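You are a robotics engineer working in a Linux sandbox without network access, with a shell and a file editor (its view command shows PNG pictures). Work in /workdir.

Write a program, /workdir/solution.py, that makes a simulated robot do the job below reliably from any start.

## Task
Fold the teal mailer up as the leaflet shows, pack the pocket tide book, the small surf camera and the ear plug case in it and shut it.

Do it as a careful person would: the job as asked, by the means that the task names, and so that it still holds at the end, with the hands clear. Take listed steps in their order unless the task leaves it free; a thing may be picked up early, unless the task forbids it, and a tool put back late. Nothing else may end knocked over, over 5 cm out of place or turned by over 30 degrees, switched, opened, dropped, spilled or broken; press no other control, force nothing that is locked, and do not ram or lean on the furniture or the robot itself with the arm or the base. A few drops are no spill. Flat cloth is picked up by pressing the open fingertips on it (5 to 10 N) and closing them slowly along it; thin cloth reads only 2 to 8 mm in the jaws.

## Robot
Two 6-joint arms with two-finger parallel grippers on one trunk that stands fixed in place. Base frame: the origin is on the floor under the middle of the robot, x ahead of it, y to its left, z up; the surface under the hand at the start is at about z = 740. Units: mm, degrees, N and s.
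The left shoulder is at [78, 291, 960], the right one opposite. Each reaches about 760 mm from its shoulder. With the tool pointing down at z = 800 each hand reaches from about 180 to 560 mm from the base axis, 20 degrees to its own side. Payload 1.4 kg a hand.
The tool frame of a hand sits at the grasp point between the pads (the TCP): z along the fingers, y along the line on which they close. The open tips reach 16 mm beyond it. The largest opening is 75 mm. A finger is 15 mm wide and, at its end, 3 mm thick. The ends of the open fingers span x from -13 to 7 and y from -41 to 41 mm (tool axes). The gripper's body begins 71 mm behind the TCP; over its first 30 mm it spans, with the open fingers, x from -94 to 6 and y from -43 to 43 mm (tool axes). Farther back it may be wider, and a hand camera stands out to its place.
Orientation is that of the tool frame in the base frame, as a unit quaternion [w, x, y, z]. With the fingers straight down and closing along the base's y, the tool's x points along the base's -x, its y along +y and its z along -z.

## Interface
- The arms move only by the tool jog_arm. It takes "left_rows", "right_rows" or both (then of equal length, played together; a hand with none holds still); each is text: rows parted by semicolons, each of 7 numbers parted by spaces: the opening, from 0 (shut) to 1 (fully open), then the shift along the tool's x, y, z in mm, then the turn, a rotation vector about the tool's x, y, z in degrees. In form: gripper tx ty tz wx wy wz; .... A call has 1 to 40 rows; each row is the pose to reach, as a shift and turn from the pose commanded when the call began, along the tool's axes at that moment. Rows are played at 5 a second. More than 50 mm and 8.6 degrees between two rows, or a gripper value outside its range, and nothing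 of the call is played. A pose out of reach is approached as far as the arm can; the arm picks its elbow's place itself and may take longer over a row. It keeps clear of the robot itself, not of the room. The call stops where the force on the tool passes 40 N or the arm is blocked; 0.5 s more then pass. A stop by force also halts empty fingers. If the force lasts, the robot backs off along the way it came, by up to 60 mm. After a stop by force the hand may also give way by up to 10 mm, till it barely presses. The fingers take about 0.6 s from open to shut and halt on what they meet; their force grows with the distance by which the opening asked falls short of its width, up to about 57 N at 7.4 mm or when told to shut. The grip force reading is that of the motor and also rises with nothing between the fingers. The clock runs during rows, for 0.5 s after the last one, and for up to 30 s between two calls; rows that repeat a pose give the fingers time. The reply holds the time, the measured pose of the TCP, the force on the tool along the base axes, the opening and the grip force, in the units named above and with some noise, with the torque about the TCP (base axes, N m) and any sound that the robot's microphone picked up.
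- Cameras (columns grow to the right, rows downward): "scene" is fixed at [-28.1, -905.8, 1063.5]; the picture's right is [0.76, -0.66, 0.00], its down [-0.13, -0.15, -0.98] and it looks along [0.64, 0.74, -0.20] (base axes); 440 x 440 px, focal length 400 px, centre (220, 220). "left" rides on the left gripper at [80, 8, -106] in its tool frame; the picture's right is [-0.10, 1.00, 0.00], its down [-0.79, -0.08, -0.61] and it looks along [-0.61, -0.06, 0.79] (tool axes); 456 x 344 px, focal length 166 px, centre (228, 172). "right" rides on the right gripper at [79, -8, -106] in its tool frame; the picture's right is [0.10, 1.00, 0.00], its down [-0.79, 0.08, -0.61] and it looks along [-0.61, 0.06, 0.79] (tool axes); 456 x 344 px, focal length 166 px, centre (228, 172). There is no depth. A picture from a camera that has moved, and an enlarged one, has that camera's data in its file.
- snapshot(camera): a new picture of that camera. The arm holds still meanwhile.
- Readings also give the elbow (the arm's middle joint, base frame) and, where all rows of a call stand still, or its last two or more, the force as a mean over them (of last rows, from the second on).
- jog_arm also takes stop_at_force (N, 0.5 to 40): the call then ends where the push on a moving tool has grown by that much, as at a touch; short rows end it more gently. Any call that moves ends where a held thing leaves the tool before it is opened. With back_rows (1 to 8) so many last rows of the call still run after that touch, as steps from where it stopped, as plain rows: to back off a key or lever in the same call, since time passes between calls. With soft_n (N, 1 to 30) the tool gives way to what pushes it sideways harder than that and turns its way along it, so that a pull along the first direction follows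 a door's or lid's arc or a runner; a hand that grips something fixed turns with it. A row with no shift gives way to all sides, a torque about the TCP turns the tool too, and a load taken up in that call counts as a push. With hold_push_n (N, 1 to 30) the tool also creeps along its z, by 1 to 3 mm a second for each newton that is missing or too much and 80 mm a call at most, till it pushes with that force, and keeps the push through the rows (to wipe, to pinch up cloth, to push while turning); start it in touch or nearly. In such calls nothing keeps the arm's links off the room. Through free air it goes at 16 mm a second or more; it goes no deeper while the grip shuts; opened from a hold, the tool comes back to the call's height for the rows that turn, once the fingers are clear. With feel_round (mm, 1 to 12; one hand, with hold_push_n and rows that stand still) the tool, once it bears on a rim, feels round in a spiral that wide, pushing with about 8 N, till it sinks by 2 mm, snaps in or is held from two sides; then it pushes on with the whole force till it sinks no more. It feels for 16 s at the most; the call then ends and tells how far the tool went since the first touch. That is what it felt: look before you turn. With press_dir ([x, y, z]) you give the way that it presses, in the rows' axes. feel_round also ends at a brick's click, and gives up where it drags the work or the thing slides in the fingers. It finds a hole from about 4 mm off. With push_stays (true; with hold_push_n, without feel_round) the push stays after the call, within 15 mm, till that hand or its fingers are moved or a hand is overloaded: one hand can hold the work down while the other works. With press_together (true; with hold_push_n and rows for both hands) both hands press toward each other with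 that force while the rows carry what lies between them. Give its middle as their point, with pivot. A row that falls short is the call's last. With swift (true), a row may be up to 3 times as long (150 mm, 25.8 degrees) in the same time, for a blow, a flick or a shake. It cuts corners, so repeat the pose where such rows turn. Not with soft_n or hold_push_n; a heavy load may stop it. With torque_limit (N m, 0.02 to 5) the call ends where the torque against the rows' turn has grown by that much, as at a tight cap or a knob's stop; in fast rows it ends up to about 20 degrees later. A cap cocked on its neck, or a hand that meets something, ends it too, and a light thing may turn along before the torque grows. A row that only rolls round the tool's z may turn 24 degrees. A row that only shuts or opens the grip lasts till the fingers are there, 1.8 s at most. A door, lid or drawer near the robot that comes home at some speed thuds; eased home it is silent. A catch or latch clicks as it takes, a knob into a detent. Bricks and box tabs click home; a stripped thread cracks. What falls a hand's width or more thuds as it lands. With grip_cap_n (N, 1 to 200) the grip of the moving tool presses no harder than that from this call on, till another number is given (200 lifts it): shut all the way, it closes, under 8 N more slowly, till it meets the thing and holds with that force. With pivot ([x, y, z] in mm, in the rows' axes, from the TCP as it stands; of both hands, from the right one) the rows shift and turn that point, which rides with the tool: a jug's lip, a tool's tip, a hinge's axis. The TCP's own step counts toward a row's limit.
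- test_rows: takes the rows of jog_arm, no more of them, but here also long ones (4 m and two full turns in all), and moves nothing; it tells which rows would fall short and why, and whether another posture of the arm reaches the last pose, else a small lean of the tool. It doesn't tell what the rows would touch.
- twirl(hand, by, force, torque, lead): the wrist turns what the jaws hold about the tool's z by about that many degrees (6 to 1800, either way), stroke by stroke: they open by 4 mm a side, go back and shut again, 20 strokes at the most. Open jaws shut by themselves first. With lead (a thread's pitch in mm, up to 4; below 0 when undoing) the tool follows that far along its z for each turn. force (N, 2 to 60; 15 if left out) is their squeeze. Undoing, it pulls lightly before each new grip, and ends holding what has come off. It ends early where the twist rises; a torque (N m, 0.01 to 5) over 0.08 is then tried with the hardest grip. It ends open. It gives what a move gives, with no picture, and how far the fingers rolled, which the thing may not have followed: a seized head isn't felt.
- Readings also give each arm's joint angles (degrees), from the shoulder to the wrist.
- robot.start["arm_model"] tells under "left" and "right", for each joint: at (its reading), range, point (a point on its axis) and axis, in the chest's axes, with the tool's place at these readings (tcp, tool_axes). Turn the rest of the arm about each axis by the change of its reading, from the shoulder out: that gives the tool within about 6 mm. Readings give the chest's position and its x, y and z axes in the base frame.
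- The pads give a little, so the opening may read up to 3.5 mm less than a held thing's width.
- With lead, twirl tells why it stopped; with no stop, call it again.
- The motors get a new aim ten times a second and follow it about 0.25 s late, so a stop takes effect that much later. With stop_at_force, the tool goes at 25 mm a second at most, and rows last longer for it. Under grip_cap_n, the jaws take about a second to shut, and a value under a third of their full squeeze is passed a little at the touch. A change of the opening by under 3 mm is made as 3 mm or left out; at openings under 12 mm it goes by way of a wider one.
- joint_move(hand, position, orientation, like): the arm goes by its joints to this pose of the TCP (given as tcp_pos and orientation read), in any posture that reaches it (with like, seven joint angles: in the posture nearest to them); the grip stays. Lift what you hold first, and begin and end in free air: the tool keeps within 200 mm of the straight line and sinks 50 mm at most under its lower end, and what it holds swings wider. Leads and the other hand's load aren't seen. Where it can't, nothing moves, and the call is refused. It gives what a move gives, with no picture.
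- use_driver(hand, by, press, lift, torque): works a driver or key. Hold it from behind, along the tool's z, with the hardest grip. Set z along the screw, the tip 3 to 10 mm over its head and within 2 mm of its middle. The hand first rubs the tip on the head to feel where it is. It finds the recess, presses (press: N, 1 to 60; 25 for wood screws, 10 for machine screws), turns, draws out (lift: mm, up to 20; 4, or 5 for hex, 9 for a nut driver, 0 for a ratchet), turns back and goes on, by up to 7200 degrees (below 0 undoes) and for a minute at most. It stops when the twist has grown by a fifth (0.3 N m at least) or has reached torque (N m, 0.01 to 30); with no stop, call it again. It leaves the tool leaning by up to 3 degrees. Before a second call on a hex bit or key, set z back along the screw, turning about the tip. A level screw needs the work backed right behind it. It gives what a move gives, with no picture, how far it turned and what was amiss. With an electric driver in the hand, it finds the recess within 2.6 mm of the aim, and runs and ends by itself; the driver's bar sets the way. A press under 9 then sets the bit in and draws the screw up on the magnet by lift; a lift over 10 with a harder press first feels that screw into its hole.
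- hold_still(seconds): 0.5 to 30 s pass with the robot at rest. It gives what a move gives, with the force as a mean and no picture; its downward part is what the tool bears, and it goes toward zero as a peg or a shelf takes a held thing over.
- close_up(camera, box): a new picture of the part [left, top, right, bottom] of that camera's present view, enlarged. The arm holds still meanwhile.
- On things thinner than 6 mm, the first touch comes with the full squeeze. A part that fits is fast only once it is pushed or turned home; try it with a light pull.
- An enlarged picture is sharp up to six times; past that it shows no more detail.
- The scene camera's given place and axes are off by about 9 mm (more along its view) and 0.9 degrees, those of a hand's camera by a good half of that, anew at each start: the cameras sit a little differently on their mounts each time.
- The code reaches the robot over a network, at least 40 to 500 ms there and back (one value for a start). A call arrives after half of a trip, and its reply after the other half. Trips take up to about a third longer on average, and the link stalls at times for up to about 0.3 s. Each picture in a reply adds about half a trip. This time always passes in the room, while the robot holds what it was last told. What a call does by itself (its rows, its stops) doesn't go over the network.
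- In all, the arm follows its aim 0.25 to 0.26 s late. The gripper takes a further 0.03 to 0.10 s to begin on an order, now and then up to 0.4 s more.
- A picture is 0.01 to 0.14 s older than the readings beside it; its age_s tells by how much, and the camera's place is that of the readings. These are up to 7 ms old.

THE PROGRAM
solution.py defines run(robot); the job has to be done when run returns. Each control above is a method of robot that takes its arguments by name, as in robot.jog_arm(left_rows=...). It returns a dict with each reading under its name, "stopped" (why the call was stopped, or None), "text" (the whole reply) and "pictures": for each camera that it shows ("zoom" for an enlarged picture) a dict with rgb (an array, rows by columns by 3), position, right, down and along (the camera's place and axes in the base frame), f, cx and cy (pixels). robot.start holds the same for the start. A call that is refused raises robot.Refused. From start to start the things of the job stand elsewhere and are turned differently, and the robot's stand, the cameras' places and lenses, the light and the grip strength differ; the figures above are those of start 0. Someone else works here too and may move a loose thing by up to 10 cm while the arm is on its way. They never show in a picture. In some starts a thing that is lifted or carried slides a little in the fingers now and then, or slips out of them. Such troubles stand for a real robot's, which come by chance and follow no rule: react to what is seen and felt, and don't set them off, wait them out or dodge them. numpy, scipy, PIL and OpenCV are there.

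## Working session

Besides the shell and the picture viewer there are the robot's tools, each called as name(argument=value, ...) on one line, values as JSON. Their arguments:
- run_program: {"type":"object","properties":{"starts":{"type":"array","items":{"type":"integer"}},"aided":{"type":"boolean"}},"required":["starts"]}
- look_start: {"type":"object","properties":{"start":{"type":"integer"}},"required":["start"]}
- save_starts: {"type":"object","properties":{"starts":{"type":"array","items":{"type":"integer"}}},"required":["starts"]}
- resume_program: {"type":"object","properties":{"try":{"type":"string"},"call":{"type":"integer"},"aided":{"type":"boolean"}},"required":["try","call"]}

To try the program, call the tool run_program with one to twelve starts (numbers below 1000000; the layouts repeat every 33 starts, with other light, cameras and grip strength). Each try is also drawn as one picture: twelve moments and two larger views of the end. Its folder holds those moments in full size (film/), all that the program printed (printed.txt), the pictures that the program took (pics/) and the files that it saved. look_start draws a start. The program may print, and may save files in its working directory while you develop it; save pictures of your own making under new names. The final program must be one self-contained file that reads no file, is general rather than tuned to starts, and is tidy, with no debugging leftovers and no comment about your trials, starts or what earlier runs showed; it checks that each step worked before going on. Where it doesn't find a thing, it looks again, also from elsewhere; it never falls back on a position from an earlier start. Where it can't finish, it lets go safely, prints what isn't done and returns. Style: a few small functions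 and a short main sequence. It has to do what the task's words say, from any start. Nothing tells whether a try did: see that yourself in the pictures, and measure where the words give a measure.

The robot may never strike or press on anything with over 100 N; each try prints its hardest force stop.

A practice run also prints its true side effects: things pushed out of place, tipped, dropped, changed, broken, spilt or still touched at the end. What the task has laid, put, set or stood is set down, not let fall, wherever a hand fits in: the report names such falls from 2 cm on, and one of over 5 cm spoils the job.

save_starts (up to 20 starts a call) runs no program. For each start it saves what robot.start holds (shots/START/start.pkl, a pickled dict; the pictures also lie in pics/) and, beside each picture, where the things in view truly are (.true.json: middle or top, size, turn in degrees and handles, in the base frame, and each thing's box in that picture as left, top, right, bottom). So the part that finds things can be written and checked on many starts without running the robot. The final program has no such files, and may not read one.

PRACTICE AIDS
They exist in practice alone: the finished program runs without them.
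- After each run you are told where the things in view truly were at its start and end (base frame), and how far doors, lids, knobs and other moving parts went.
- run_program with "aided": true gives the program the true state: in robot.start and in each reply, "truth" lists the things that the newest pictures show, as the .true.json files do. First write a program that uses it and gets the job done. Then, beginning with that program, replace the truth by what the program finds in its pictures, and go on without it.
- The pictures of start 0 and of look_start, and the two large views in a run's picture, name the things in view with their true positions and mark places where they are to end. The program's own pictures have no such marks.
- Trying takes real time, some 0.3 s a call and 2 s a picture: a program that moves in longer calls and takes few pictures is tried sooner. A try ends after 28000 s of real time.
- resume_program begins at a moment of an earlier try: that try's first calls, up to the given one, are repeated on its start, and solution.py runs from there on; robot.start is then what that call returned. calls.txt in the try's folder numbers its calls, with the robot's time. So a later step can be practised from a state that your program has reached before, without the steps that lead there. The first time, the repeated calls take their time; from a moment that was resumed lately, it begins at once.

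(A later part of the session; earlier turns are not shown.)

run_program(starts=[13,8,23,24,25,26,27,28], aided=true)

```text
start 13: the program ran to its end; ended at 1504 s after 815 calls; force stops 0; side effects: none; picture: runs/109_start13/film.png
truly, at the start (base frame, mm): teal mailer middle [433.0, -20.0, 741.0], turned -111.0 degrees; pocket tide book middle [356.0, 221.0, 748.0], turned -168.0 degrees; teal mailer inside top [437.0, -22.0, 743.0], turned -111.0 degrees; small surf camera middle [539.0, -280.0, 752.0], turned 14.0 degrees; ear plug case middle [655.0, 131.0, 749.0], turned 66.0 degrees; teal mailer left front ear middle [394.0, 114.0, 741.0], turned to -0.0 degrees (shut 90.0, open 0.0); teal mailer front wall middle [354.0, 10.0, 741.0], turned to 0.0 degrees (shut 90.0, open 0.0); teal mailer left outer wall middle [477.0, 94.0, 741.0], turned to -0.0 degrees (shut 90.0, open 0.0); teal mailer right front ear middle [315.0, -94.0, 741.0], turned to -0.0 degrees (shut 90.0, open 0.0); teal mailer left wall top middle [489.0, 127.0, 741.0], turned to 0.0 degrees (shut 90.0, open 0.0); teal mailer right wall top middle [378.0, -167.0, 741.0], turned to 0.0 degrees (shut 90.0, open 0.0); teal mailer right outer wall middle [390.0, -135.0, 741.0], turned to -0.0 degrees (shut 90.0, open 0.0); teal mailer right inner wall middle [365.0, -199.0, 741.0], turned to 0.0 degrees (shut 90.0, open 0.0); teal mailer left inner wall middle [501.0, 159.0, 741.0], turned to 0.0 degrees (shut 90.0, open 0.0); teal mailer right back ear middle [473.0, -154.0, 741.0], turned to 0.0 degrees (shut 90.0, open 0.0); teal mailer left back ear middle [551.0, 54.0, 741.0], turned to 0.0 degrees (shut 90.0, open 0.0)
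truly, at the end (base frame, mm): teal mailer middle [449.0, 82.0, 741.0], turned -94.0 degrees; teal mailer inside top [453.0, 82.0, 743.0], turned -94.0 degrees; small surf camera middle [431.0, 107.0, 755.0], turned 87.0 degrees; teal mailer left wall top middle [455.0, 170.0, 805.0], turned to 87.9 degrees (shut 90.0, open 0.0); teal mailer left front ear middle [424.0, 172.0, 772.0], turned to 89.5 degrees (shut 90.0, open 0.0); teal mailer left outer wall middle [455.0, 173.0, 773.0], turned to 89.6 degrees (shut 90.0, open 0.0); teal mailer left inner wall middle [455.0, 166.0, 774.0], turned to 91.5 degrees (shut 90.0, open 0.0); teal mailer left back ear middle [484.0, 168.0, 771.0], turned to 89.5 degrees (shut 90.0, open 0.0); teal mailer front wall middle [395.0, 86.0, 773.0], turned to 89.2 degrees (shut 90.0, open 0.0); teal mailer tuck flap middle [398.0, 86.0, 772.0], turned to 88.3 degrees (shut 90.0, open 0.0); teal mailer lid middle [450.0, 82.0, 802.0], turned to 91.3 degrees (shut 90.0, open 0.0); teal mailer back wall middle [502.0, 79.0, 773.0], turned to 91.2 degrees (shut 90.0, open 0.0)
truly, parts that move: teal mailer left front ear turns from 90 (shut) to 0 (open) degrees: -0 at the start, -12.4 to 152.8 on the way, 89.5 at the end; teal mailer front wall turns from 90 (shut) to 0 (open) degrees: 0 at the start, 0 to 142.4 on the way, 89.2 at the end; teal mailer left outer wall turns from 90 (shut) to 0 (open) degrees: -0 at the start, -0 to 90.4 on the way, 89.6 at the end; teal mailer right front ear turns from 90 (shut) to 0 (open) degrees: -0 at the start, -12.4 to 155.4 on the way, 89.5 at the end; teal mailer left wall top turns from 90 (shut) to 0 (open) degrees: 0 at the start, 0 to 98.4 on the way, 87.9 at the end; teal mailer right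 wall top turns from 90 (shut) to 0 (open) degrees: 0 at the start, 0 to 98.4 on the way, 90.5 at the end; teal mailer right outer wall turns from 90 (shut) to 0 (open) degrees: -0 at the start, -0 to 90.4 on the way, 89.6 at the end; teal mailer right inner wall turns from 90 (shut) to 0 (open) degrees: 0 at the start, 0 to 104.8 on the way, 88.8 at the end

start 8: the program ran to its end; ended at 1796 s after 996 calls; force stops 1, the hardest at 40 N; side effects: none; picture: runs/109_start8/film.png
truly, at the start (base frame, mm): teal mailer middle [474.0, 177.0, 741.0], turned -142.0 degrees; pocket tide book middle [391.0, 387.0, 748.0], turned 94.0 degrees; teal mailer inside top [476.0, 174.0, 743.0], turned -142.0 degrees; small surf camera middle [417.0, -70.0, 752.0], turned 123.0 degrees; ear plug case middle [591.0, 426.0, 749.0], turned -5.0 degrees; teal mailer right inner wall middle [323.0, 59.0, 741.0], turned to -0.0 degrees (shut 90.0, open 0.0); teal mailer right wall top middle [350.0, 80.0, 741.0], turned to -0.0 degrees (shut 90.0, open 0.0); teal mailer right outer wall middle [377.0, 101.0, 741.0], turned to -0.0 degrees (shut 90.0, open 0.0); teal mailer right front ear middle [334.0, 174.0, 741.0], turned to -0.0 degrees (shut 90.0, open 0.0); teal mailer right back ear middle [438.0, 42.0, 741.0], turned to 0.0 degrees (shut 90.0, open 0.0); teal mailer front wall middle [421.0, 244.0, 741.0], turned to 0.0 degrees (shut 90.0, open 0.0); teal mailer right lid wing middle [498.0, -20.0, 741.0], turned to 0.0 degrees (shut 90.0, open 0.0); teal mailer left front ear middle [509.0, 312.0, 741.0], turned to -0.0 degrees (shut 90.0, open 0.0); teal mailer back wall middle [527.0, 110.0, 741.0], turned to -0.0 degrees (shut 90.0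, open 0.0); teal mailer left outer wall middle [570.0, 253.0, 741.0], turned to -0.0 degrees (shut 90.0, open 0.0); teal mailer lid middle [579.0, 44.0, 741.0], turned to -0.0 degrees (shut 90.0, open 0.0)
truly, at the end (base frame, mm): teal mailer middle [451.0, 74.0, 741.0], turned -93.0 degrees; pocket tide book middle [449.0, 34.0, 751.0], turned 2.0 degrees; teal mailer inside top [455.0, 74.0, 743.0], turned -93.0 degrees; ear plug case middle [477.0, 102.0, 752.0], turned -57.0 degrees; teal mailer left wall top middle [455.0, 162.0, 805.0], turned to 85.5 degrees (shut 90.0, open 0.0); teal mailer left outer wall middle [456.0, 165.0, 773.0], turned to 89.6 degrees (shut 90.0, open 0.0); teal mailer left inner wall middle [455.0, 158.0, 774.0], turned to 93.9 degrees (shut 90.0, open 0.0); teal mailer left lid wing middle [456.0, 152.0, 779.0], turned to 93.9 degrees (shut 90.0, open 0.0); teal mailer front wall middle [397.0, 77.0, 773.0], turned to 89.3 degrees (shut 90.0, open 0.0); teal mailer tuck flap middle [400.0, 77.0, 772.0], turned to 88.2 degrees (shut 90.0, open 0.0); teal mailer lid middle [451.0, 74.0, 802.0], turned to 91.4 degrees (shut 90.0, open 0.0); teal mailer back wall middle [504.0, 72.0, 773.0], turned to 91.1 degrees (shut 90.0, open 0.0)
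truly, parts that move: teal mailer right inner wall turns from 90 (shut) to 0 (open) degrees: -0 at the start, -0.1 to 108.8 on the way, 89.1 at the end; teal mailer right wall top turns from 90 (shut) to 0 (open) degrees: -0 at the start, -0.2 to 98.3 on the way, 90.2 at the end; teal mailer right outer wall turns from 90 (shut) to 0 (open) degrees: -0 at the start, -0 to 90.4 on the way, 89.6 at the end; teal mailer right front ear turns from 90 (shut) to 0 (open) degrees: -0 at the start, -9.7 to 159.6 on the way, 89.5 at the end; teal mailer right back ear turns from 90 (shut) to 0 (open) degrees: 0 at the start, -30.1 to 153.7 on the way, 89.5 at the end; teal mailer front wall turns from 90 (shut) to 0 (open) degrees: 0 at the start, 0 to 141.2 on the way, 89.3 at the end; teal mailer right lid wing turns from 90 (shut) to 0 (open) degrees: 0 at the start, -1.3 to 157.6 on the way, 93.3 at the end; teal mailer left front ear turns from 90 (shut) to 0 (open) degrees: -0 at the start, -9.7 to 157.7 on the way, 89.5 at the end

start 23: the program ran to its end; ended at 1322 s after 794 calls; force stops 0; side effects: none; picture: runs/109_start23/film.png
truly, at the start (base frame, mm): teal mailer middle [364.0, 126.0, 741.0], turned 129.0 degrees; pocket tide book middle [276.0, 466.0, 748.0], turned 171.0 degrees; teal mailer inside top [361.0, 123.0, 743.0], turned 129.0 degrees; small surf camera middle [362.0, -322.0, 752.0], turned 63.0 degrees; ear plug case middle [424.0, 378.0, 749.0], turned -74.0 degrees; teal mailer lid middle [232.0, 19.0, 741.0], turned to -0.0 degrees (shut 90.0, open 0.0); teal mailer back wall middle [297.0, 72.0, 741.0], turned to -0.0 degrees (shut 90.0, open 0.0); teal mailer left lid wing middle [296.0, -61.0, 741.0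], turned to 0.0 degrees (shut 90.0, open 0.0); teal mailer left back ear middle [368.0, -14.0, 741.0], turned to 0.0 degrees (shut 90.0, open 0.0); teal mailer tuck flap middle [169.0, -31.0, 741.0], turned to -0.0 degrees (shut 90.0, open 0.0); teal mailer right lid wing middle [167.0, 99.0, 741.0], turned to 0.0 degrees (shut 90.0, open 0.0); teal mailer right wall top middle [265.0, 248.0, 741.0], turned to 0.0 degrees (shut 90.0, open 0.0); teal mailer right outer wall middle [287.0, 221.0, 741.0], turned to -0.0 degrees (shut 90.0, open 0.0); teal mailer right back ear middle [228.0, 160.0, 741.0], turned to 0.0 degrees (shut 90.0, open 0.0); teal mailer right inner wall middle [244.0, 275.0, 741.0], turned to 0.0 degrees (shut 90.0, open 0.0); teal mailer right front ear middle [359.0, 265.0, 741.0], turned to -0.0 degrees (shut 90.0, open 0.0)
truly, at the end (base frame, mm): teal mailer middle [430.0, 92.0, 741.0], turned -88.0 degrees; teal mailer inside top [434.0, 92.0, 743.0], turned -88.0 degrees; small surf camera middle [410.0, 118.0, 755.0], turned 92.0 degrees; teal mailer left wall top middle [427.0, 180.0, 805.0], turned to 88.3 degrees (shut 90.0, open 0.0); teal mailer left front ear middle [397.0, 179.0, 772.0], turned to 89.5 degrees (shut 90.0, open 0.0); teal mailer left outer wall middle [427.0, 183.0, 773.0], turned to 89.6 degrees (shut 90.0, open 0.0); teal mailer left inner wall middle [428.0, 176.0, 774.0], turned to 91.1 degrees (shut 90.0, open 0.0); teal mailer left lid wing middle [429.0, 170.0, 780.0], turned to 95.3 degrees (shut 90.0, open 0.0); teal mailer left back ear middle [457.0, 181.0, 771.0], turned to 89.5 degrees (shut 90.0, open 0.0); teal mailer front wall middle [376.0, 90.0, 773.0], turned to 89.2 degrees (shut 90.0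, open 0.0); teal mailer tuck flap middle [379.0, 91.0, 773.0], turned to 88.9 degrees (shut 90.0, open 0.0); teal mailer lid middle [430.0, 92.0, 803.0], turned to 90.8 degrees (shut 90.0, open 0.0); teal mailer back wall middle [483.0, 94.0, 773.0], turned to 91.2 degrees (shut 90.0, open 0.0); teal mailer right wall top middle [433.0, 5.0, 804.0], turned to 90.5 degrees (shut 90.0, open 0.0)
truly, parts that move: teal mailer lid turns from 90 (shut) to 0 (open) degrees: -0 at the start, -14.1 to 91.4 on the way, 90.8 at the end; teal mailer back wall turns from 90 (shut) to 0 (open) degrees: -0 at the start, -0.1 to 154.5 on the way, 91.2 at the end; teal mailer left lid wing turns from 90 (shut) to 0 (open) degrees: 0 at the start, 0 to 162.2 on the way, 95.3 at the end; teal mailer left back ear turns from 90 (shut) to 0 (open) degrees: 0 at the start, -57 to 165.1 on the way, 89.5 at the end; teal mailer tuck flap turns from 90 (shut) to 0 (open) degrees: -0 at the start, -0 to 146.2 on the way, 88.9 at the end; teal mailer right lid wing turns from 90 (shut) to 0 (open) degrees: 0 at the start, -1.5 to 154.4 on the way, 91.5 at the end; teal mailer right wall top turns from 90 (shut) to 0 (open) degrees: 0 at the start, 0 to 98.5 on the way, 90.5 at the end; teal mailer right outer wall turns from 90 (shut) to 0 (open) degrees: -0 at the start, -0.1 to 90.4 on the way, 89.6 at the end

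start 24: the program ran to its end; ended at 1470 s after 886 calls; force stops 0; side effects: none; picture: runs/109_start24/film.png
truly, at the start (base frame, mm): teal mailer middle [452.0, -22.0, 741.0], turned 56.0 degrees; pocket tide book middle [552.0, 341.0, 748.0], turned -101.0 degrees; teal mailer inside top [448.0, -20.0, 743.0], turned 56.0 degrees; small surf camera middle [290.0, -381.0, 752.0], turned -108.0 degrees; ear plug case middle [464.0, 215.0, 749.0], turned 91.0 degrees; teal mailer left wall top middle [364.0, -153.0, 741.0], turned to 0.0 degrees (shut 90.0, open 0.0); teal mailer left inner wall middle [345.0, -181.0, 741.0], turned to 0.0 degrees (shut 90.0, open 0.0); teal mailer right lid wing middle [368.0, 157.0, 741.0], turned to 0.0 degrees (shut 90.0, open 0.0); teal mailer left outer wall middle [383.0, -124.0, 741.0], turned to -0.0 degrees (shut 90.0, open 0.0); teal mailer left front ear middle [459.0, -162.0, 741.0], turned to -0.0 degrees (shut 90.0, open 0.0); teal mailer left back ear middle [320.0, -68.0, 741.0], turned to 0.0 degrees (shut 90.0, open 0.0); teal mailer right back ear middle [444.0, 117.0, 741.0], turned to 0.0 degrees (shut 90.0, open 0.0); teal mailer lid middle [311.0, 72.0, 741.0], turned to -0.0 degrees (shut 90.0, open 0.0); teal mailer tuck flap middle [245.0, 117.0, 741.0], turned to -0.0 degrees (shut 90.0, open 0.0); teal mailer back wall middle [381.0, 25.0, 741.0], turned to -0.0 degrees (shut 90.0, open 0.0); teal mailer left lid wing middle [254.0, -13.0, 741.0], turned to 0.0 degrees (shut 90.0, open 0.0)
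truly, at the end (base frame, mm): teal mailer middle [442.0, 92.0, 741.0], turned -93.0 degrees; pocket tide book middle [449.0, 54.0, 751.0], turned -180.0 degrees; teal mailer inside top [446.0, 92.0, 743.0], turned -93.0 degrees; ear plug case middle [464.0, 122.0, 752.0], turned 71.0 degrees; teal mailer left wall top middle [447.0, 179.0, 805.0], turned to 88.5 degrees (shut 90.0, open 0.0); teal mailer left outer wall middle [448.0, 183.0, 773.0], turned to 89.6 degrees (shut 90.0, open 0.0); teal mailer left inner wall middle [447.0, 176.0, 774.0], turned to 90.8 degrees (shut 90.0, open 0.0); teal mailer left lid wing middle [448.0, 170.0, 779.0], turned to 93.2 degrees (shut 90.0, open 0.0); teal mailer front wall middle [388.0, 95.0, 773.0], turned to 89.2 degrees (shut 90.0, open 0.0); teal mailer tuck flap middle [391.0, 95.0, 772.0], turned to 88.3 degrees (shut 90.0, open 0.0); teal mailer lid middle [443.0, 92.0, 802.0], turned to 91.3 degrees (shut 90.0, open 0.0); leaflet middle [626.0, -488.0, 873.0], turned -94.0 degrees; teal mailer back wall middle [496.0, 89.0, 773.0], turned to 91.2 degrees (shut 90.0, open 0.0); teal mailer right wall top middle [438.0, 4.0, 805.0], turned to 90.2 degrees (shut 90.0, open 0.0)
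truly, parts that move: teal mailer left wall top turns from 90 (shut) to 0 (open) degrees: 0 at the start, 0 to 96.7 on the way, 88.5 at the end; teal mailer left inner wall turns from 90 (shut) to 0 (open) degrees: 0 at the start, -0.1 to 111.4 on the way, 90.8 at the end; teal mailer right lid wing turns from 90 (shut) to 0 (open) degrees: 0 at the start, 0 to 157.3 on the way, 93.5 at the end; teal mailer left outer wall turns from 90 (shut) to 0 (open) degrees: -0 at the start, -0 to 90.6 on the way, 89.6 at the end; teal mailer left front ear turns from 90 (shut) to 0 (open) degrees: -0 at the start, -10.2 to 149.9 on the way, 89.5 at the end; teal mailer left back ear turns from 90 (shut) to 0 (open) degrees: 0 at the start, -35.7 to 164.6 on the way, 89.5 at the end; teal mailer right back ear turns from 90 (shut) to 0 (open) degrees: 0 at the start, -35.7 to 150.3 on the way, 89.5 at the end; teal mailer lid turns from 90 (shut) to 0 (open) degrees: -0 at the start, -5 to 91.4 on the way, 91.3 at the end

start 25: the program ran to its end; ended at 1784 s after 996 calls; force stops 3, the hardest at 40 N; side effects: none; picture: runs/109_start25/film.png
truly, at the start (base frame, mm): teal mailer middle [475.0, 101.0, 741.0], turned 102.0 degrees; pocket tide book middle [485.0, 395.0, 748.0], turned -110.0 degrees; teal mailer inside top [471.0, 100.0, 743.0], turned 102.0 degrees; small surf camera middle [286.0, -301.0, 752.0], turned 168.0 degrees; ear plug case middle [242.0, 368.0, 749.0], turned -18.0 degrees; teal mailer left lid wing middle [329.0, -34.0, 741.0], turned to 0.0 degrees (shut 90.0, open 0.0); teal mailer tuck flap middle [230.0, 50.0, 741.0], turned to -0.0 degrees (shut 90.0, open 0.0); teal mailer lid middle [308.0, 67.0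, 741.0], turned to -0.0 degrees (shut 90.0, open 0.0); teal mailer left back ear middle [414.0, -25.0, 741.0], turned to 0.0 degrees (shut 90.0, open 0.0); teal mailer back wall middle [391.0, 83.0, 741.0], turned to -0.0 degrees (shut 90.0, open 0.0); teal mailer right lid wing middle [288.0, 167.0, 741.0], turned to 0.0 degrees (shut 90.0, open 0.0); teal mailer right back ear middle [370.0, 193.0, 741.0], turned to 0.0 degrees (shut 90.0, open 0.0); teal mailer left outer wall middle [499.0, -20.0, 741.0], turned to -0.0 degrees (shut 90.0, open 0.0); teal mailer right inner wall middle [436.0, 288.0, 741.0], turned to 0.0 degrees (shut 90.0, open 0.0); teal mailer left wall top middle [506.0, -54.0, 741.0], turned to 0.0 degrees (shut 90.0, open 0.0); teal mailer right wall top middle [443.0, 255.0, 741.0], turned to 0.0 degrees (shut 90.0, open 0.0)
truly, at the end (base frame, mm): teal mailer middle [450.0, 93.0, 741.0], turned -88.0 degrees; teal mailer inside top [454.0, 93.0, 743.0], turned -88.0 degrees; small surf camera middle [425.0, 116.0, 755.0], turned 91.0 degrees; teal mailer left wall top middle [447.0, 181.0, 805.0], turned to 88.4 degrees (shut 90.0, open 0.0); teal mailer left front ear middle [417.0, 180.0, 772.0], turned to 89.5 degrees (shut 90.0, open 0.0); leaflet middle [586.0, -389.0, 873.0], turned -123.0 degrees; teal mailer left outer wall middle [447.0, 184.0, 773.0], turned to 89.6 degrees (shut 90.0, open 0.0); teal mailer left inner wall middle [448.0, 177.0, 774.0], turned to 90.9 degrees (shut 90.0, open 0.0); teal mailer left back ear middle [477.0, 181.0, 771.0], turned to 89.5 degrees (shut 90.0, open 0.0); teal mailer front wall middle [396.0, 92.0, 773.0], turned to 89.2 degrees (shut 90.0, open 0.0); teal mailer tuck flap middle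 [399.0, 92.0, 772.0], turned to 88.3 degrees (shut 90.0, open 0.0); teal mailer lid middle [450.0, 93.0, 802.0], turned to 91.3 degrees (shut 90.0, open 0.0); teal mailer back wall middle [503.0, 95.0, 773.0], turned to 91.2 degrees (shut 90.0, open 0.0)
truly, parts that move: teal mailer left lid wing turns from 90 (shut) to 0 (open) degrees: 0 at the start, 0 to 161.4 on the way, 94.7 at the end; teal mailer tuck flap turns from 90 (shut) to 0 (open) degrees: -0 at the start, -0.9 to 141.2 on the way, 88.3 at the end; teal mailer lid turns from 90 (shut) to 0 (open) degrees: -0 at the start, -10.2 to 91.4 on the way, 91.3 at the end; teal mailer left back ear turns from 90 (shut) to 0 (open) degrees: 0 at the start, -50 to 162.6 on the way, 89.5 at the end; teal mailer back wall turns from 90 (shut) to 0 (open) degrees: -0 at the start, -0 to 152.5 on the way, 91.2 at the end; teal mailer right lid wing turns from 90 (shut) to 0 (open) degrees: 0 at the start, -0.8 to 153.6 on the way, 89.3 at the end; teal mailer right back ear turns from 90 (shut) to 0 (open) degrees: 0 at the start, -50 to 156.5 on the way, 89.5 at the end; teal mailer left outer wall turns from 90 (shut) to 0 (open) degrees: -0 at the start, -0 to 90.7 on the way, 89.6 at the end

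start 26: the program ran to its end; ended at 1385 s after 837 calls; force stops 0; side effects: none; picture: runs/109_start26/film.png
truly, at the start (base frame, mm): teal mailer middle [424.0, 158.0, 741.0], turned -13.0 degrees; pocket tide book middle [355.0, 539.0, 748.0], turned -66.0 degrees; teal mailer inside top [425.0, 162.0, 743.0], turned -13.0 degrees; small surf camera middle [410.0, -32.0, 752.0], turned -55.0 degrees; ear plug case middle [310.0, 417.0, 749.0], turned 170.0 degrees; teal mailer left front ear middle [297.0, 101.0, 741.0], turned to -0.0 degrees (shut 90.0, open 0.0); teal mailer front wall middle [405.0, 75.0, 741.0], turned to 0.0 degrees (shut 90.0, open 0.0); teal mailer left outer wall middle [305.0, 186.0, 741.0], turned to -0.0 degrees (shut 90.0, open 0.0); teal mailer left wall top middle [271.0, 193.0, 741.0], turned to 0.0 degrees (shut 90.0, open 0.0); teal mailer left inner wall middle [237.0, 201.0, 741.0], turned to 0.0 degrees (shut 90.0, open 0.0); teal mailer left lid wing middle [362.0, 346.0, 741.0], turned to 0.0 degrees (shut 90.0, open 0.0); teal mailer left back ear middle [335.0, 265.0, 741.0], turned to 0.0 degrees (shut 90.0, open 0.0); teal mailer right front ear middle [514.0, 51.0, 741.0], turned to -0.0 degrees (shut 90.0, open 0.0); teal mailer lid middle [462.0, 323.0, 741.0], turned to -0.0 degrees (shut 90.0, open 0.0); teal mailer back wall middle [443.0, 242.0, 741.0], turned to -0.0 degrees (shut 90.0, open 0.0); teal mailer tuck flap middle [480.0, 402.0, 741.0], turned to -0.0 degrees (shut 90.0, open 0.0)
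truly, at the end (base frame, mm): teal mailer middle [446.0, 113.0, 741.0], turned -89.0 degrees; teal mailer inside top [450.0, 113.0, 743.0], turned -89.0 degrees; small surf camera middle [426.0, 138.0, 755.0], turned -91.0 degrees; teal mailer left wall top middle [445.0, 200.0, 805.0], turned to 81.4 degrees (shut 90.0, open 0.0); teal mailer left front ear middle [414.0, 200.0, 772.0], turned to 89.5 degrees (shut 90.0, open 0.0); teal mailer left outer wall middle [445.0, 204.0, 773.0], turned to 89.6 degrees (shut 90.0, open 0.0); teal mailer left inner wall middle [445.0, 197.0, 775.0], turned to 97.9 degrees (shut 90.0, open 0.0); teal mailer left back ear middle [474.0, 201.0, 771.0], turned to 89.5 degrees (shut 90.0, open 0.0); teal mailer front wall middle [392.0, 112.0, 773.0], turned to 89.3 degrees (shut 90.0, open 0.0); teal mailer tuck flap middle [395.0, 112.0, 772.0], turned to 88.2 degrees (shut 90.0, open 0.0); teal mailer lid middle [447.0, 113.0, 802.0], turned to 91.4 degrees (shut 90.0, open 0.0); teal mailer back wall middle [500.0, 114.0, 773.0], turned to 91.1 degrees (shut 90.0, open 0.0); leaflet middle [688.0, -331.0, 873.0], turned -100.0 degrees; teal mailer right wall top middle [448.0, 25.0, 805.0], turned to 90.0 degrees (shut 90.0, open 0.0); teal mailer right lid wing middle [449.0, 38.0, 780.0], turned to 102.4 degrees (shut 90.0, open 0.0); teal mailer right front ear middle [417.0, 25.0, 772.0], turned to 89.5 degrees (shut 90.0, open 0.0)
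truly, parts that move: teal mailer left front ear turns from 90 (shut) to 0 (open) degrees: -0 at the start, -12.5 to 154.8 on the way, 89.5 at the end; teal mailer front wall turns from 90 (shut) to 0 (open) degrees: 0 at the start, 0 to 142.4 on the way, 89.3 at the end; teal mailer left outer wall turns from 90 (shut) to 0 (open) degrees: -0 at the start, -0 to 91 on the way, 89.6 at the end; teal mailer left wall top turns from 90 (shut) to 0 (open) degrees: 0 at the start, -0.1 to 85 on the way, 81.4 at the end; teal mailer left inner wall turns from 90 (shut) to 0 (open) degrees: 0 at the start, -0.1 to 112.1 on the way, 97.9 at the end; teal mailer left lid wing turns from 90 (shut) to 0 (open) degrees: 0 at the start, 0 to 168.1 on the way, 99.3 at the end; teal mailer left back ear turns from 90 (shut) to 0 (open) degrees: 0 at the start, -46.1 to 165.1 on the way, 89.5 at the end; teal mailer right front ear turns from 90 (shut) to 0 (open) degrees: -0 at the start, -12.5 to 152.5 on the way, 89.5 at the end

start 27: the program ran to its end; ended at 1571 s after 928 calls; force stops 0; side effects: none; picture: runs/109_start27/film.png
truly, at the start (base frame, mm): teal mailer middle [455.0, 101.0, 741.0], turned -73.0 degrees; pocket tide book middle [501.0, 470.0, 748.0], turned -107.0 degrees; teal mailer inside top [459.0, 103.0, 743.0], turned -73.0 degrees; small surf camera middle [303.0, -127.0, 752.0], turned -124.0 degrees; ear plug case middle [529.0, 365.0, 749.0], turned 149.0 degrees; teal mailer right front ear middle [407.0, -30.0, 741.0], turned to -0.0 degrees (shut 90.0, open 0.0); teal mailer front wall middle [374.0, 76.0, 741.0], turned to 0.0 degrees (shut 90.0, open 0.0); teal mailer right outer wall middle [491.0, -16.0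, 741.0], turned to -0.0 degrees (shut 90.0, open 0.0); teal mailer right wall top middle [501.0, -49.0, 741.0], turned to 0.0 degrees (shut 90.0, open 0.0); teal mailer right inner wall middle [511.0, -82.0, 741.0], turned to 0.0 degrees (shut 90.0, open 0.0); teal mailer left front ear middle [342.0, 183.0, 741.0], turned to -0.0 degrees (shut 90.0, open 0.0); teal mailer right back ear middle [568.0, 20.0, 741.0], turned to 0.0 degrees (shut 90.0, open 0.0); teal mailer left outer wall middle [419.0, 219.0, 741.0], turned to -0.0 degrees (shut 90.0, open 0.0); teal mailer back wall middle [537.0, 126.0, 741.0], turned to -0.0 degrees (shut 90.0, open 0.0); teal mailer left wall top middle [409.0, 252.0, 741.0], turned to 0.0 degrees (shut 90.0, open 0.0); teal mailer left inner wall middle [399.0, 285.0, 741.0], turned to 0.0 degrees (shut 90.0, open 0.0)
truly, at the end (base frame, mm): teal mailer middle [443.0, 88.0, 741.0], turned -88.0 degrees; teal mailer inside top [447.0, 88.0, 743.0], turned -88.0 degrees; small surf camera middle [426.0, 114.0, 755.0], turned -91.0 degrees; teal mailer left wall top middle [440.0, 176.0, 805.0], turned to 89.8 degrees (shut 90.0, open 0.0); teal mailer left front ear middle [409.0, 174.0, 772.0], turned to 89.5 degrees (shut 90.0, open 0.0); teal mailer left outer wall middle [440.0, 179.0, 773.0], turned to 89.6 degrees (shut 90.0, open 0.0); teal mailer left inner wall middle [440.0, 172.0, 774.0], turned to 89.6 degrees (shut 90.0, open 0.0); teal mailer left back ear middle [469.0, 176.0, 771.0], turned to 89.5 degrees (shut 90.0, open 0.0); teal mailer front wall middle [388.0, 86.0, 773.0], turned to 89.2 degrees (shut 90.0, open 0.0); teal mailer tuck flap middle [391.0, 86.0, 772.0], turned to 88.3 degrees (shut 90.0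, open 0.0); teal mailer lid middle [443.0, 88.0, 802.0], turned to 91.3 degrees (shut 90.0, open 0.0); teal mailer back wall middle [496.0, 90.0, 773.0], turned to 91.2 degrees (shut 90.0, open 0.0); teal mailer right wall top middle [446.0, 0.0, 804.0], turned to 90.4 degrees (shut 90.0, open 0.0); teal mailer right front ear middle [415.0, -1.0, 772.0], turned to 89.5 degrees (shut 90.0, open 0.0)
truly, parts that move: teal mailer right front ear turns from 90 (shut) to 0 (open) degrees: -0 at the start, -11.2 to 154 on the way, 89.5 at the end; teal mailer front wall turns from 90 (shut) to 0 (open) degrees: 0 at the start, 0 to 141.8 on the way, 89.2 at the end; teal mailer right outer wall turns from 90 (shut) to 0 (open) degrees: -0 at the start, -0 to 90.4 on the way, 89.6 at the end; teal mailer right wall top turns from 90 (shut) to 0 (open) degrees: 0 at the start, 0 to 99.6 on the way, 90.4 at the end; teal mailer right inner wall turns from 90 (shut) to 0 (open) degrees: 0 at the start, 0 to 105.9 on the way, 88.9 at the end; teal mailer left front ear turns from 90 (shut) to 0 (open) degrees: -0 at the start, -11.2 to 149.5 on the way, 89.5 at the end; teal mailer right back ear turns from 90 (shut) to 0 (open) degrees: 0 at the start, -45.8 to 153 on the way, 89.5 at the end; teal mailer left outer wall turns from 90 (shut) to 0 (open) degrees: -0 at the start, -0 to 90.7 on the way, 89.6 at the end

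start 28: the program ran to its end; ended at 1618 s after 973 calls; force stops 0; side effects: none; picture: runs/109_start28/film.png
truly, at the start (base frame, mm): teal mailer middle [271.0, 6.0, 741.0], turned -79.0 degrees; pocket tide book middle [408.0, 387.0, 748.0], turned 61.0 degrees; teal mailer inside top [275.0, 7.0, 743.0], turned -79.0 degrees; small surf camera middle [339.0, -356.0, 752.0], turned 13.0 degrees; ear plug case middle [426.0, 255.0, 749.0], turned -28.0 degrees; teal mailer right outer wall middle [294.0, -114.0, 741.0], turned to -0.0 degrees (shut 90.0, open 0.0); teal mailer left back ear middle [333.0, 131.0, 741.0], turned to 0.0 degrees (shut 90.0, open 0.0); teal mailer left lid wing middle [418.0, 139.0, 741.0], turned to 0.0 degrees (shut 90.0, open 0.0); teal mailer right front ear middle [209.0, -119.0, 741.0], turned to -0.0 degrees (shut 90.0, open 0.0); teal mailer right wall top middle [300.0, -148.0, 741.0], turned to 0.0 degrees (shut 90.0, open 0.0); teal mailer front wall middle [187.0, -10.0, 741.0], turned to -0.0 degrees (shut 90.0, open 0.0); teal mailer right back ear middle [374.0, -87.0, 741.0], turned to 0.0 degrees (shut 90.0, open 0.0); teal mailer back wall middle [355.0, 22.0, 741.0], turned to -0.0 degrees (shut 90.0, open 0.0); teal mailer left wall top middle [241.0, 161.0, 741.0], turned to 0.0 degrees (shut 90.0, open 0.0); teal mailer left inner wall middle [235.0, 194.0, 741.0], turned to 0.0 degrees (shut 90.0, open 0.0); teal mailer left outer wall middle [248.0, 127.0, 741.0], turned to -0.0 degrees (shut 90.0, open 0.0)
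truly, at the end (base frame, mm): teal mailer middle [444.0, 97.0, 741.0], turned -87.0 degrees; pocket tide book middle [447.0, 56.0, 751.0], turned 7.0 degrees; teal mailer inside top [448.0, 97.0, 743.0], turned -87.0 degrees; ear plug case middle [464.0, 127.0, 752.0], turned -56.0 degrees; teal mailer left wall top middle [440.0, 185.0, 805.0], turned to 83.5 degrees (shut 90.0, open 0.0); teal mailer left outer wall middle [440.0, 188.0, 773.0], turned to 89.6 degrees (shut 90.0, open 0.0); teal mailer left lid wing middle [441.0, 176.0, 780.0], turned to 92.0 degrees (shut 90.0, open 0.0); teal mailer left inner wall middle [440.0, 181.0, 774.0], turned to 95.8 degrees (shut 90.0, open 0.0); teal mailer tuck flap middle [393.0, 95.0, 774.0], turned to 89.6 degrees (shut 90.0, open 0.0); teal mailer front wall middle [390.0, 95.0, 773.0], turned to 89.3 degrees (shut 90.0, open 0.0); teal mailer lid middle [445.0, 97.0, 803.0], turned to 90.1 degrees (shut 90.0, open 0.0); teal mailer back wall middle [498.0, 100.0, 773.0], turned to 91.1 degrees (shut 90.0, open 0.0); leaflet middle [678.0, -479.0, 873.0], turned -85.0 degrees; teal mailer right wall top middle [449.0, 10.0, 805.0], turned to 90.2 degrees (shut 90.0, open 0.0); teal mailer right lid wing middle [449.0, 18.0, 780.0], turned to 89.1 degrees (shut 90.0, open 0.0); teal mailer right inner wall middle [449.0, 13.0, 774.0], turned to 89.1 degrees (shut 90.0, open 0.0)
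truly, parts that move: teal mailer right outer wall turns from 90 (shut) to 0 (open) degrees: -0 at the start, -0 to 90.4 on the way, 89.6 at the end; teal mailer left back ear turns from 90 (shut) to 0 (open) degrees: 0 at the start, -52 to 166.3 on the way, 89.5 at the end; teal mailer left lid wing turns from 90 (shut) to 0 (open) degrees: 0 at the start, 0 to 156.9 on the way, 92 at the end; teal mailer right front ear turns from 90 (shut) to 0 (open) degrees: -0 at the start, -6.3 to 152.2 on the way, 89.5 at the end; teal mailer right wall top turns from 90 (shut) to 0 (open) degrees: 0 at the start, 0 to 99.3 on the way, 90.2 at the end; teal mailer front wall turns from 90 (shut) to 0 (open) degrees: -0 at the start, -0 to 139.2 on the way, 89.3 at the end; teal mailer right back ear turns from 90 (shut) to 0 (open) degrees: 0 at the start, -52 to 159.6 on the way, 89.5 at the end; teal mailer back wall turns from 90 (shut) to 0 (open) degrees: -0 at the start, -0.2 to 153.1 on the way, 91.1 at the end
```

```bash
cd /workdir/dev; sed -i "s/if abs(int(p\[1\])-int(p\[2\]))>7 and not/if abs(int(p[1])-int(p[2]))>7 and p[0][1:] not in ('t','i') and not (p[0]=='li' and int(p[1])>88) and not/" sm.py; python3 sm.py 109
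```

```text
109_start13 -> shutting the lid t1504 | l1..3 r4..5 | [11 -39 11] 177 0 ; [23 26 12] 46 0 ; [-20 25 15] 87 0
109_start23 -> shutting the lid t1322 | l6..10 r5..6 | [0 -39 11] -178 0 ; [28 39 12] -118 0 ; [-19 27 15] 92 0
109_start24 -> shutting the lid t1470 | l1..4 r4..5 | [8 -39 11] 179 0 ; [20 29 12] 72 0 ; [-22 25 15] -94 0
  ?see (397 112 7) err(-2 7 -0) fr84/81 ba80/82 after raising the back wall t37
  ?see (430 92 -90) err(6 1 -0) after raising the front wall t4
  TROUBLE facing the case was not between the jaws
  AGAIN packing the camera | see (448 93 -93) err(-1 0 -1)
109_start25 -> shutting the lid t1784 | l5..6 r2..5 | [4 -42 11] -179 0 ; [22 25 12] -115 0 ; [-23 24 15] 91 0
  TROUBLE bring_blank stopped (right hand):  40 N (the readings are from after the stop); the commanded pose is now the measured one
  TROUBLE bring_blank stopped (right hand):  40 N (the readings are from after the stop); the commanded pose is now the measured one
  TROUBLE bring_blank stopped (right hand):  40 N (the readings are from after the stop); the commanded pose is now the measured one
  AGAIN folding the left ears | see (433 93 -90) err(1 1 0) Lfe91/90 Lbe40/41 fr84/82 ba90/90
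  ?see (437 92 -91) err(1 -0 1) Rfe92/109 Rbe93/93 fr84/83 ba91/91 after folding the left ears t95
109_start26 -> shutting the lid t1385 | l5..5 r1..2 | [6 -40 11] -178 0 ; [28 29 12] 111 0 ; [-20 25 15] -91 0
  AGAIN folding the lid's right wing | see (449 100 -91) err(0 -1 -0) li0/4 tu77/73 Rw37/36
  AGAIN shutting the lid | see (445 104 -90) err(-0 -1 -0) li74/75 tu101/97
109_start27 -> shutting the lid t1571 | l5..6 r1..3 | [6 -40 11] -179 0 ; [27 28 12] 85 0 ; [-16 26 15] -93 0
  TROUBLE set_aside stopped in row 6 (left hand): the held thing left the tool; the commanded pose is now the measured one
  TROUBLE set_aside the case was not between the jaws
  ?see (427 94 -89) err(7 -4 -1) after raising the front wall t6
109_start28 -> shutting the lid t1618 | l5..9 r6..7 | [1 -41 11] 3 0 ; [21 27 12] -58 0 ; [-21 24 15] 91 0
  TROUBLE facing the book was not between the jaws
  AGAIN folding the lid's right wing | see (446 88 -87) err(1 -1 -0) li-1/1 tu72/69 Rw2/3
  AGAIN folding the lid's right wing | see (450 92 -83) err(0 -2 -0) li-4/-2 tu72/68 Rw42/39
  ?see (427 99 -87) err(3 -1 0) li77/78 tu100/89 after folding the lid's left wi
  AGAIN shutting the lid | see (427 99 -87) err(3 -1 0) li77/78 tu100/89
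  ?see (427 99 -87) err(2 -1 -0) li90/107 tu90/79 after folding the lid's left wi
109_start8 -> shutting the lid t1796 | l4..5 r3..7 | [1 -41 11] 1 0 ; [24 28 12] -57 0 ; [-21 23 15] 87 0
  TROUBLE bring_blank stopped in row 40 (right hand):  40 N (the readings are from after the stop); the commanded pose is now the measure
  TROUBLE facing the book was not between the jaws
  TROUBLE facing it found no way there; nothing moved
```

```bash
cd /workdir; ls; ls dev; wc -l dev/*.py solution.py
```

```text
__pycache__
dev
dev_070
dev_ctx6_backup
pics
runs
shots
solution.py
start0
v
aid.py
aid0.py
an1.py
an2.py
an3.py
cal.pkl
core.py
e1.py
e10.py
e11.py
e12.py
e13.py
e14.py
e15.py
e16.py
e17.py
e18.py
e19.py
e2.py
e20.py
e21.py
e22.py
e23.py
e24.py
e25.py
e26.py
e27.py
e28.py
e3.py
e30.py
e31.py
e32.py
e33.py
e34.py
e4.py
e5.py
e6.py
e7.py
e8.py
e9.py
ed.py
edges.json
fit0.py
fold.py
items.py
lg.sh
lib0.py
lid.py
main.py
mk.sh
model.py
off.py
ov.py
p1.py
p2.py
p3.py
p4.py
rs.sh
sg.sh
sheet.py
side.py
slide.py
sm.py
smoke.py
st.sh
survey.py
t1.py
t10.py
t11.py
t12.py
t12b.py
t12c.py
t13.py
t14.py
t14b.py
t14c.py
t15.py
t16.py
t17.py
t18.py
t19.py
t2.py
t20.py
t21.py
t22.py
t23.py
t24.py
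t25.py
t26.py
t27.py
t3.py
t4.py
t5.py
t6.py
t7.py
t8.py
t9.py
u.py
vis.py
x1.py
x2.py
   149 dev/aid.py
    13 dev/aid0.py
    24 dev/an1.py
    18 dev/an2.py
    29 dev/an3.py
   281 dev/core.py
    29 dev/e1.py
    13 dev/e10.py
    36 dev/e11.py
    23 dev/e12.py
    20 dev/e13.py
    27 dev/e14.py
    29 dev/e15.py
    37 dev/e16.py
    13 dev/e17.py
    17 dev/e18.py
    35 dev/e19.py
    18 dev/e2.py
    13 dev/e20.py
    24 dev/e21.py
    18 dev/e22.py
    19 dev/e23.py
    21 dev/e24.py
    11 dev/e25.py
    20 dev/e26.py
    10 dev/e27.py
     4 dev/e28.py
    16 dev/e3.py
    18 dev/e30.py
    22 dev/e31.py
     5 dev/e32.py
     4 dev/e33.py
     5 dev/e34.py
    36 dev/e4.py
    23 dev/e5.py
    29 dev/e6.py
    20 dev/e7.py
    24 dev/e8.py
    32 dev/e9.py
     8 dev/ed.py
    71 dev/fit0.py
   235 dev/fold.py
   146 dev/items.py
    74 dev/lib0.py
   109 dev/lid.py
   306 dev/main.py
    89 dev/model.py
    76 dev/off.py
    29 dev/ov.py
    71 dev/p1.py
    39 dev/p2.py
    75 dev/p3.py
   136 dev/p4.py
    13 dev/sheet.py
     9 dev/side.py
    70 dev/slide.py
    29 dev/sm.py
    39 dev/smoke.py
    86 dev/survey.py
    12 dev/t1.py
    18 dev/t10.py
    25 dev/t11.py
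    16 dev/t12.py
    18 dev/t12b.py
    12 dev/t12c.py
    27 dev/t13.py
    17 dev/t14.py
    23 dev/t14b.py
    10 dev/t14c.py
     8 dev/t15.py
     6 dev/t16.py
    16 dev/t17.py
    13 dev/t18.py
    19 dev/t19.py
    16 dev/t2.py
     6 dev/t20.py
    19 dev/t21.py
    11 dev/t22.py
    10 dev/t23.py
    25 dev/t24.py
     9 dev/t25.py
    13 dev/t26.py
    14 dev/t27.py
    18 dev/t3.py
    10 dev/t4.py
    11 dev/t5.py
    25 dev/t6.py
     8 dev/t7.py
    15 dev/t8.py
    15 dev/t9.py
    14 dev/u.py
   249 dev/vis.py
     8 dev/x1.py
    11 dev/x2.py
  1722 solution.py
  5364 total
```

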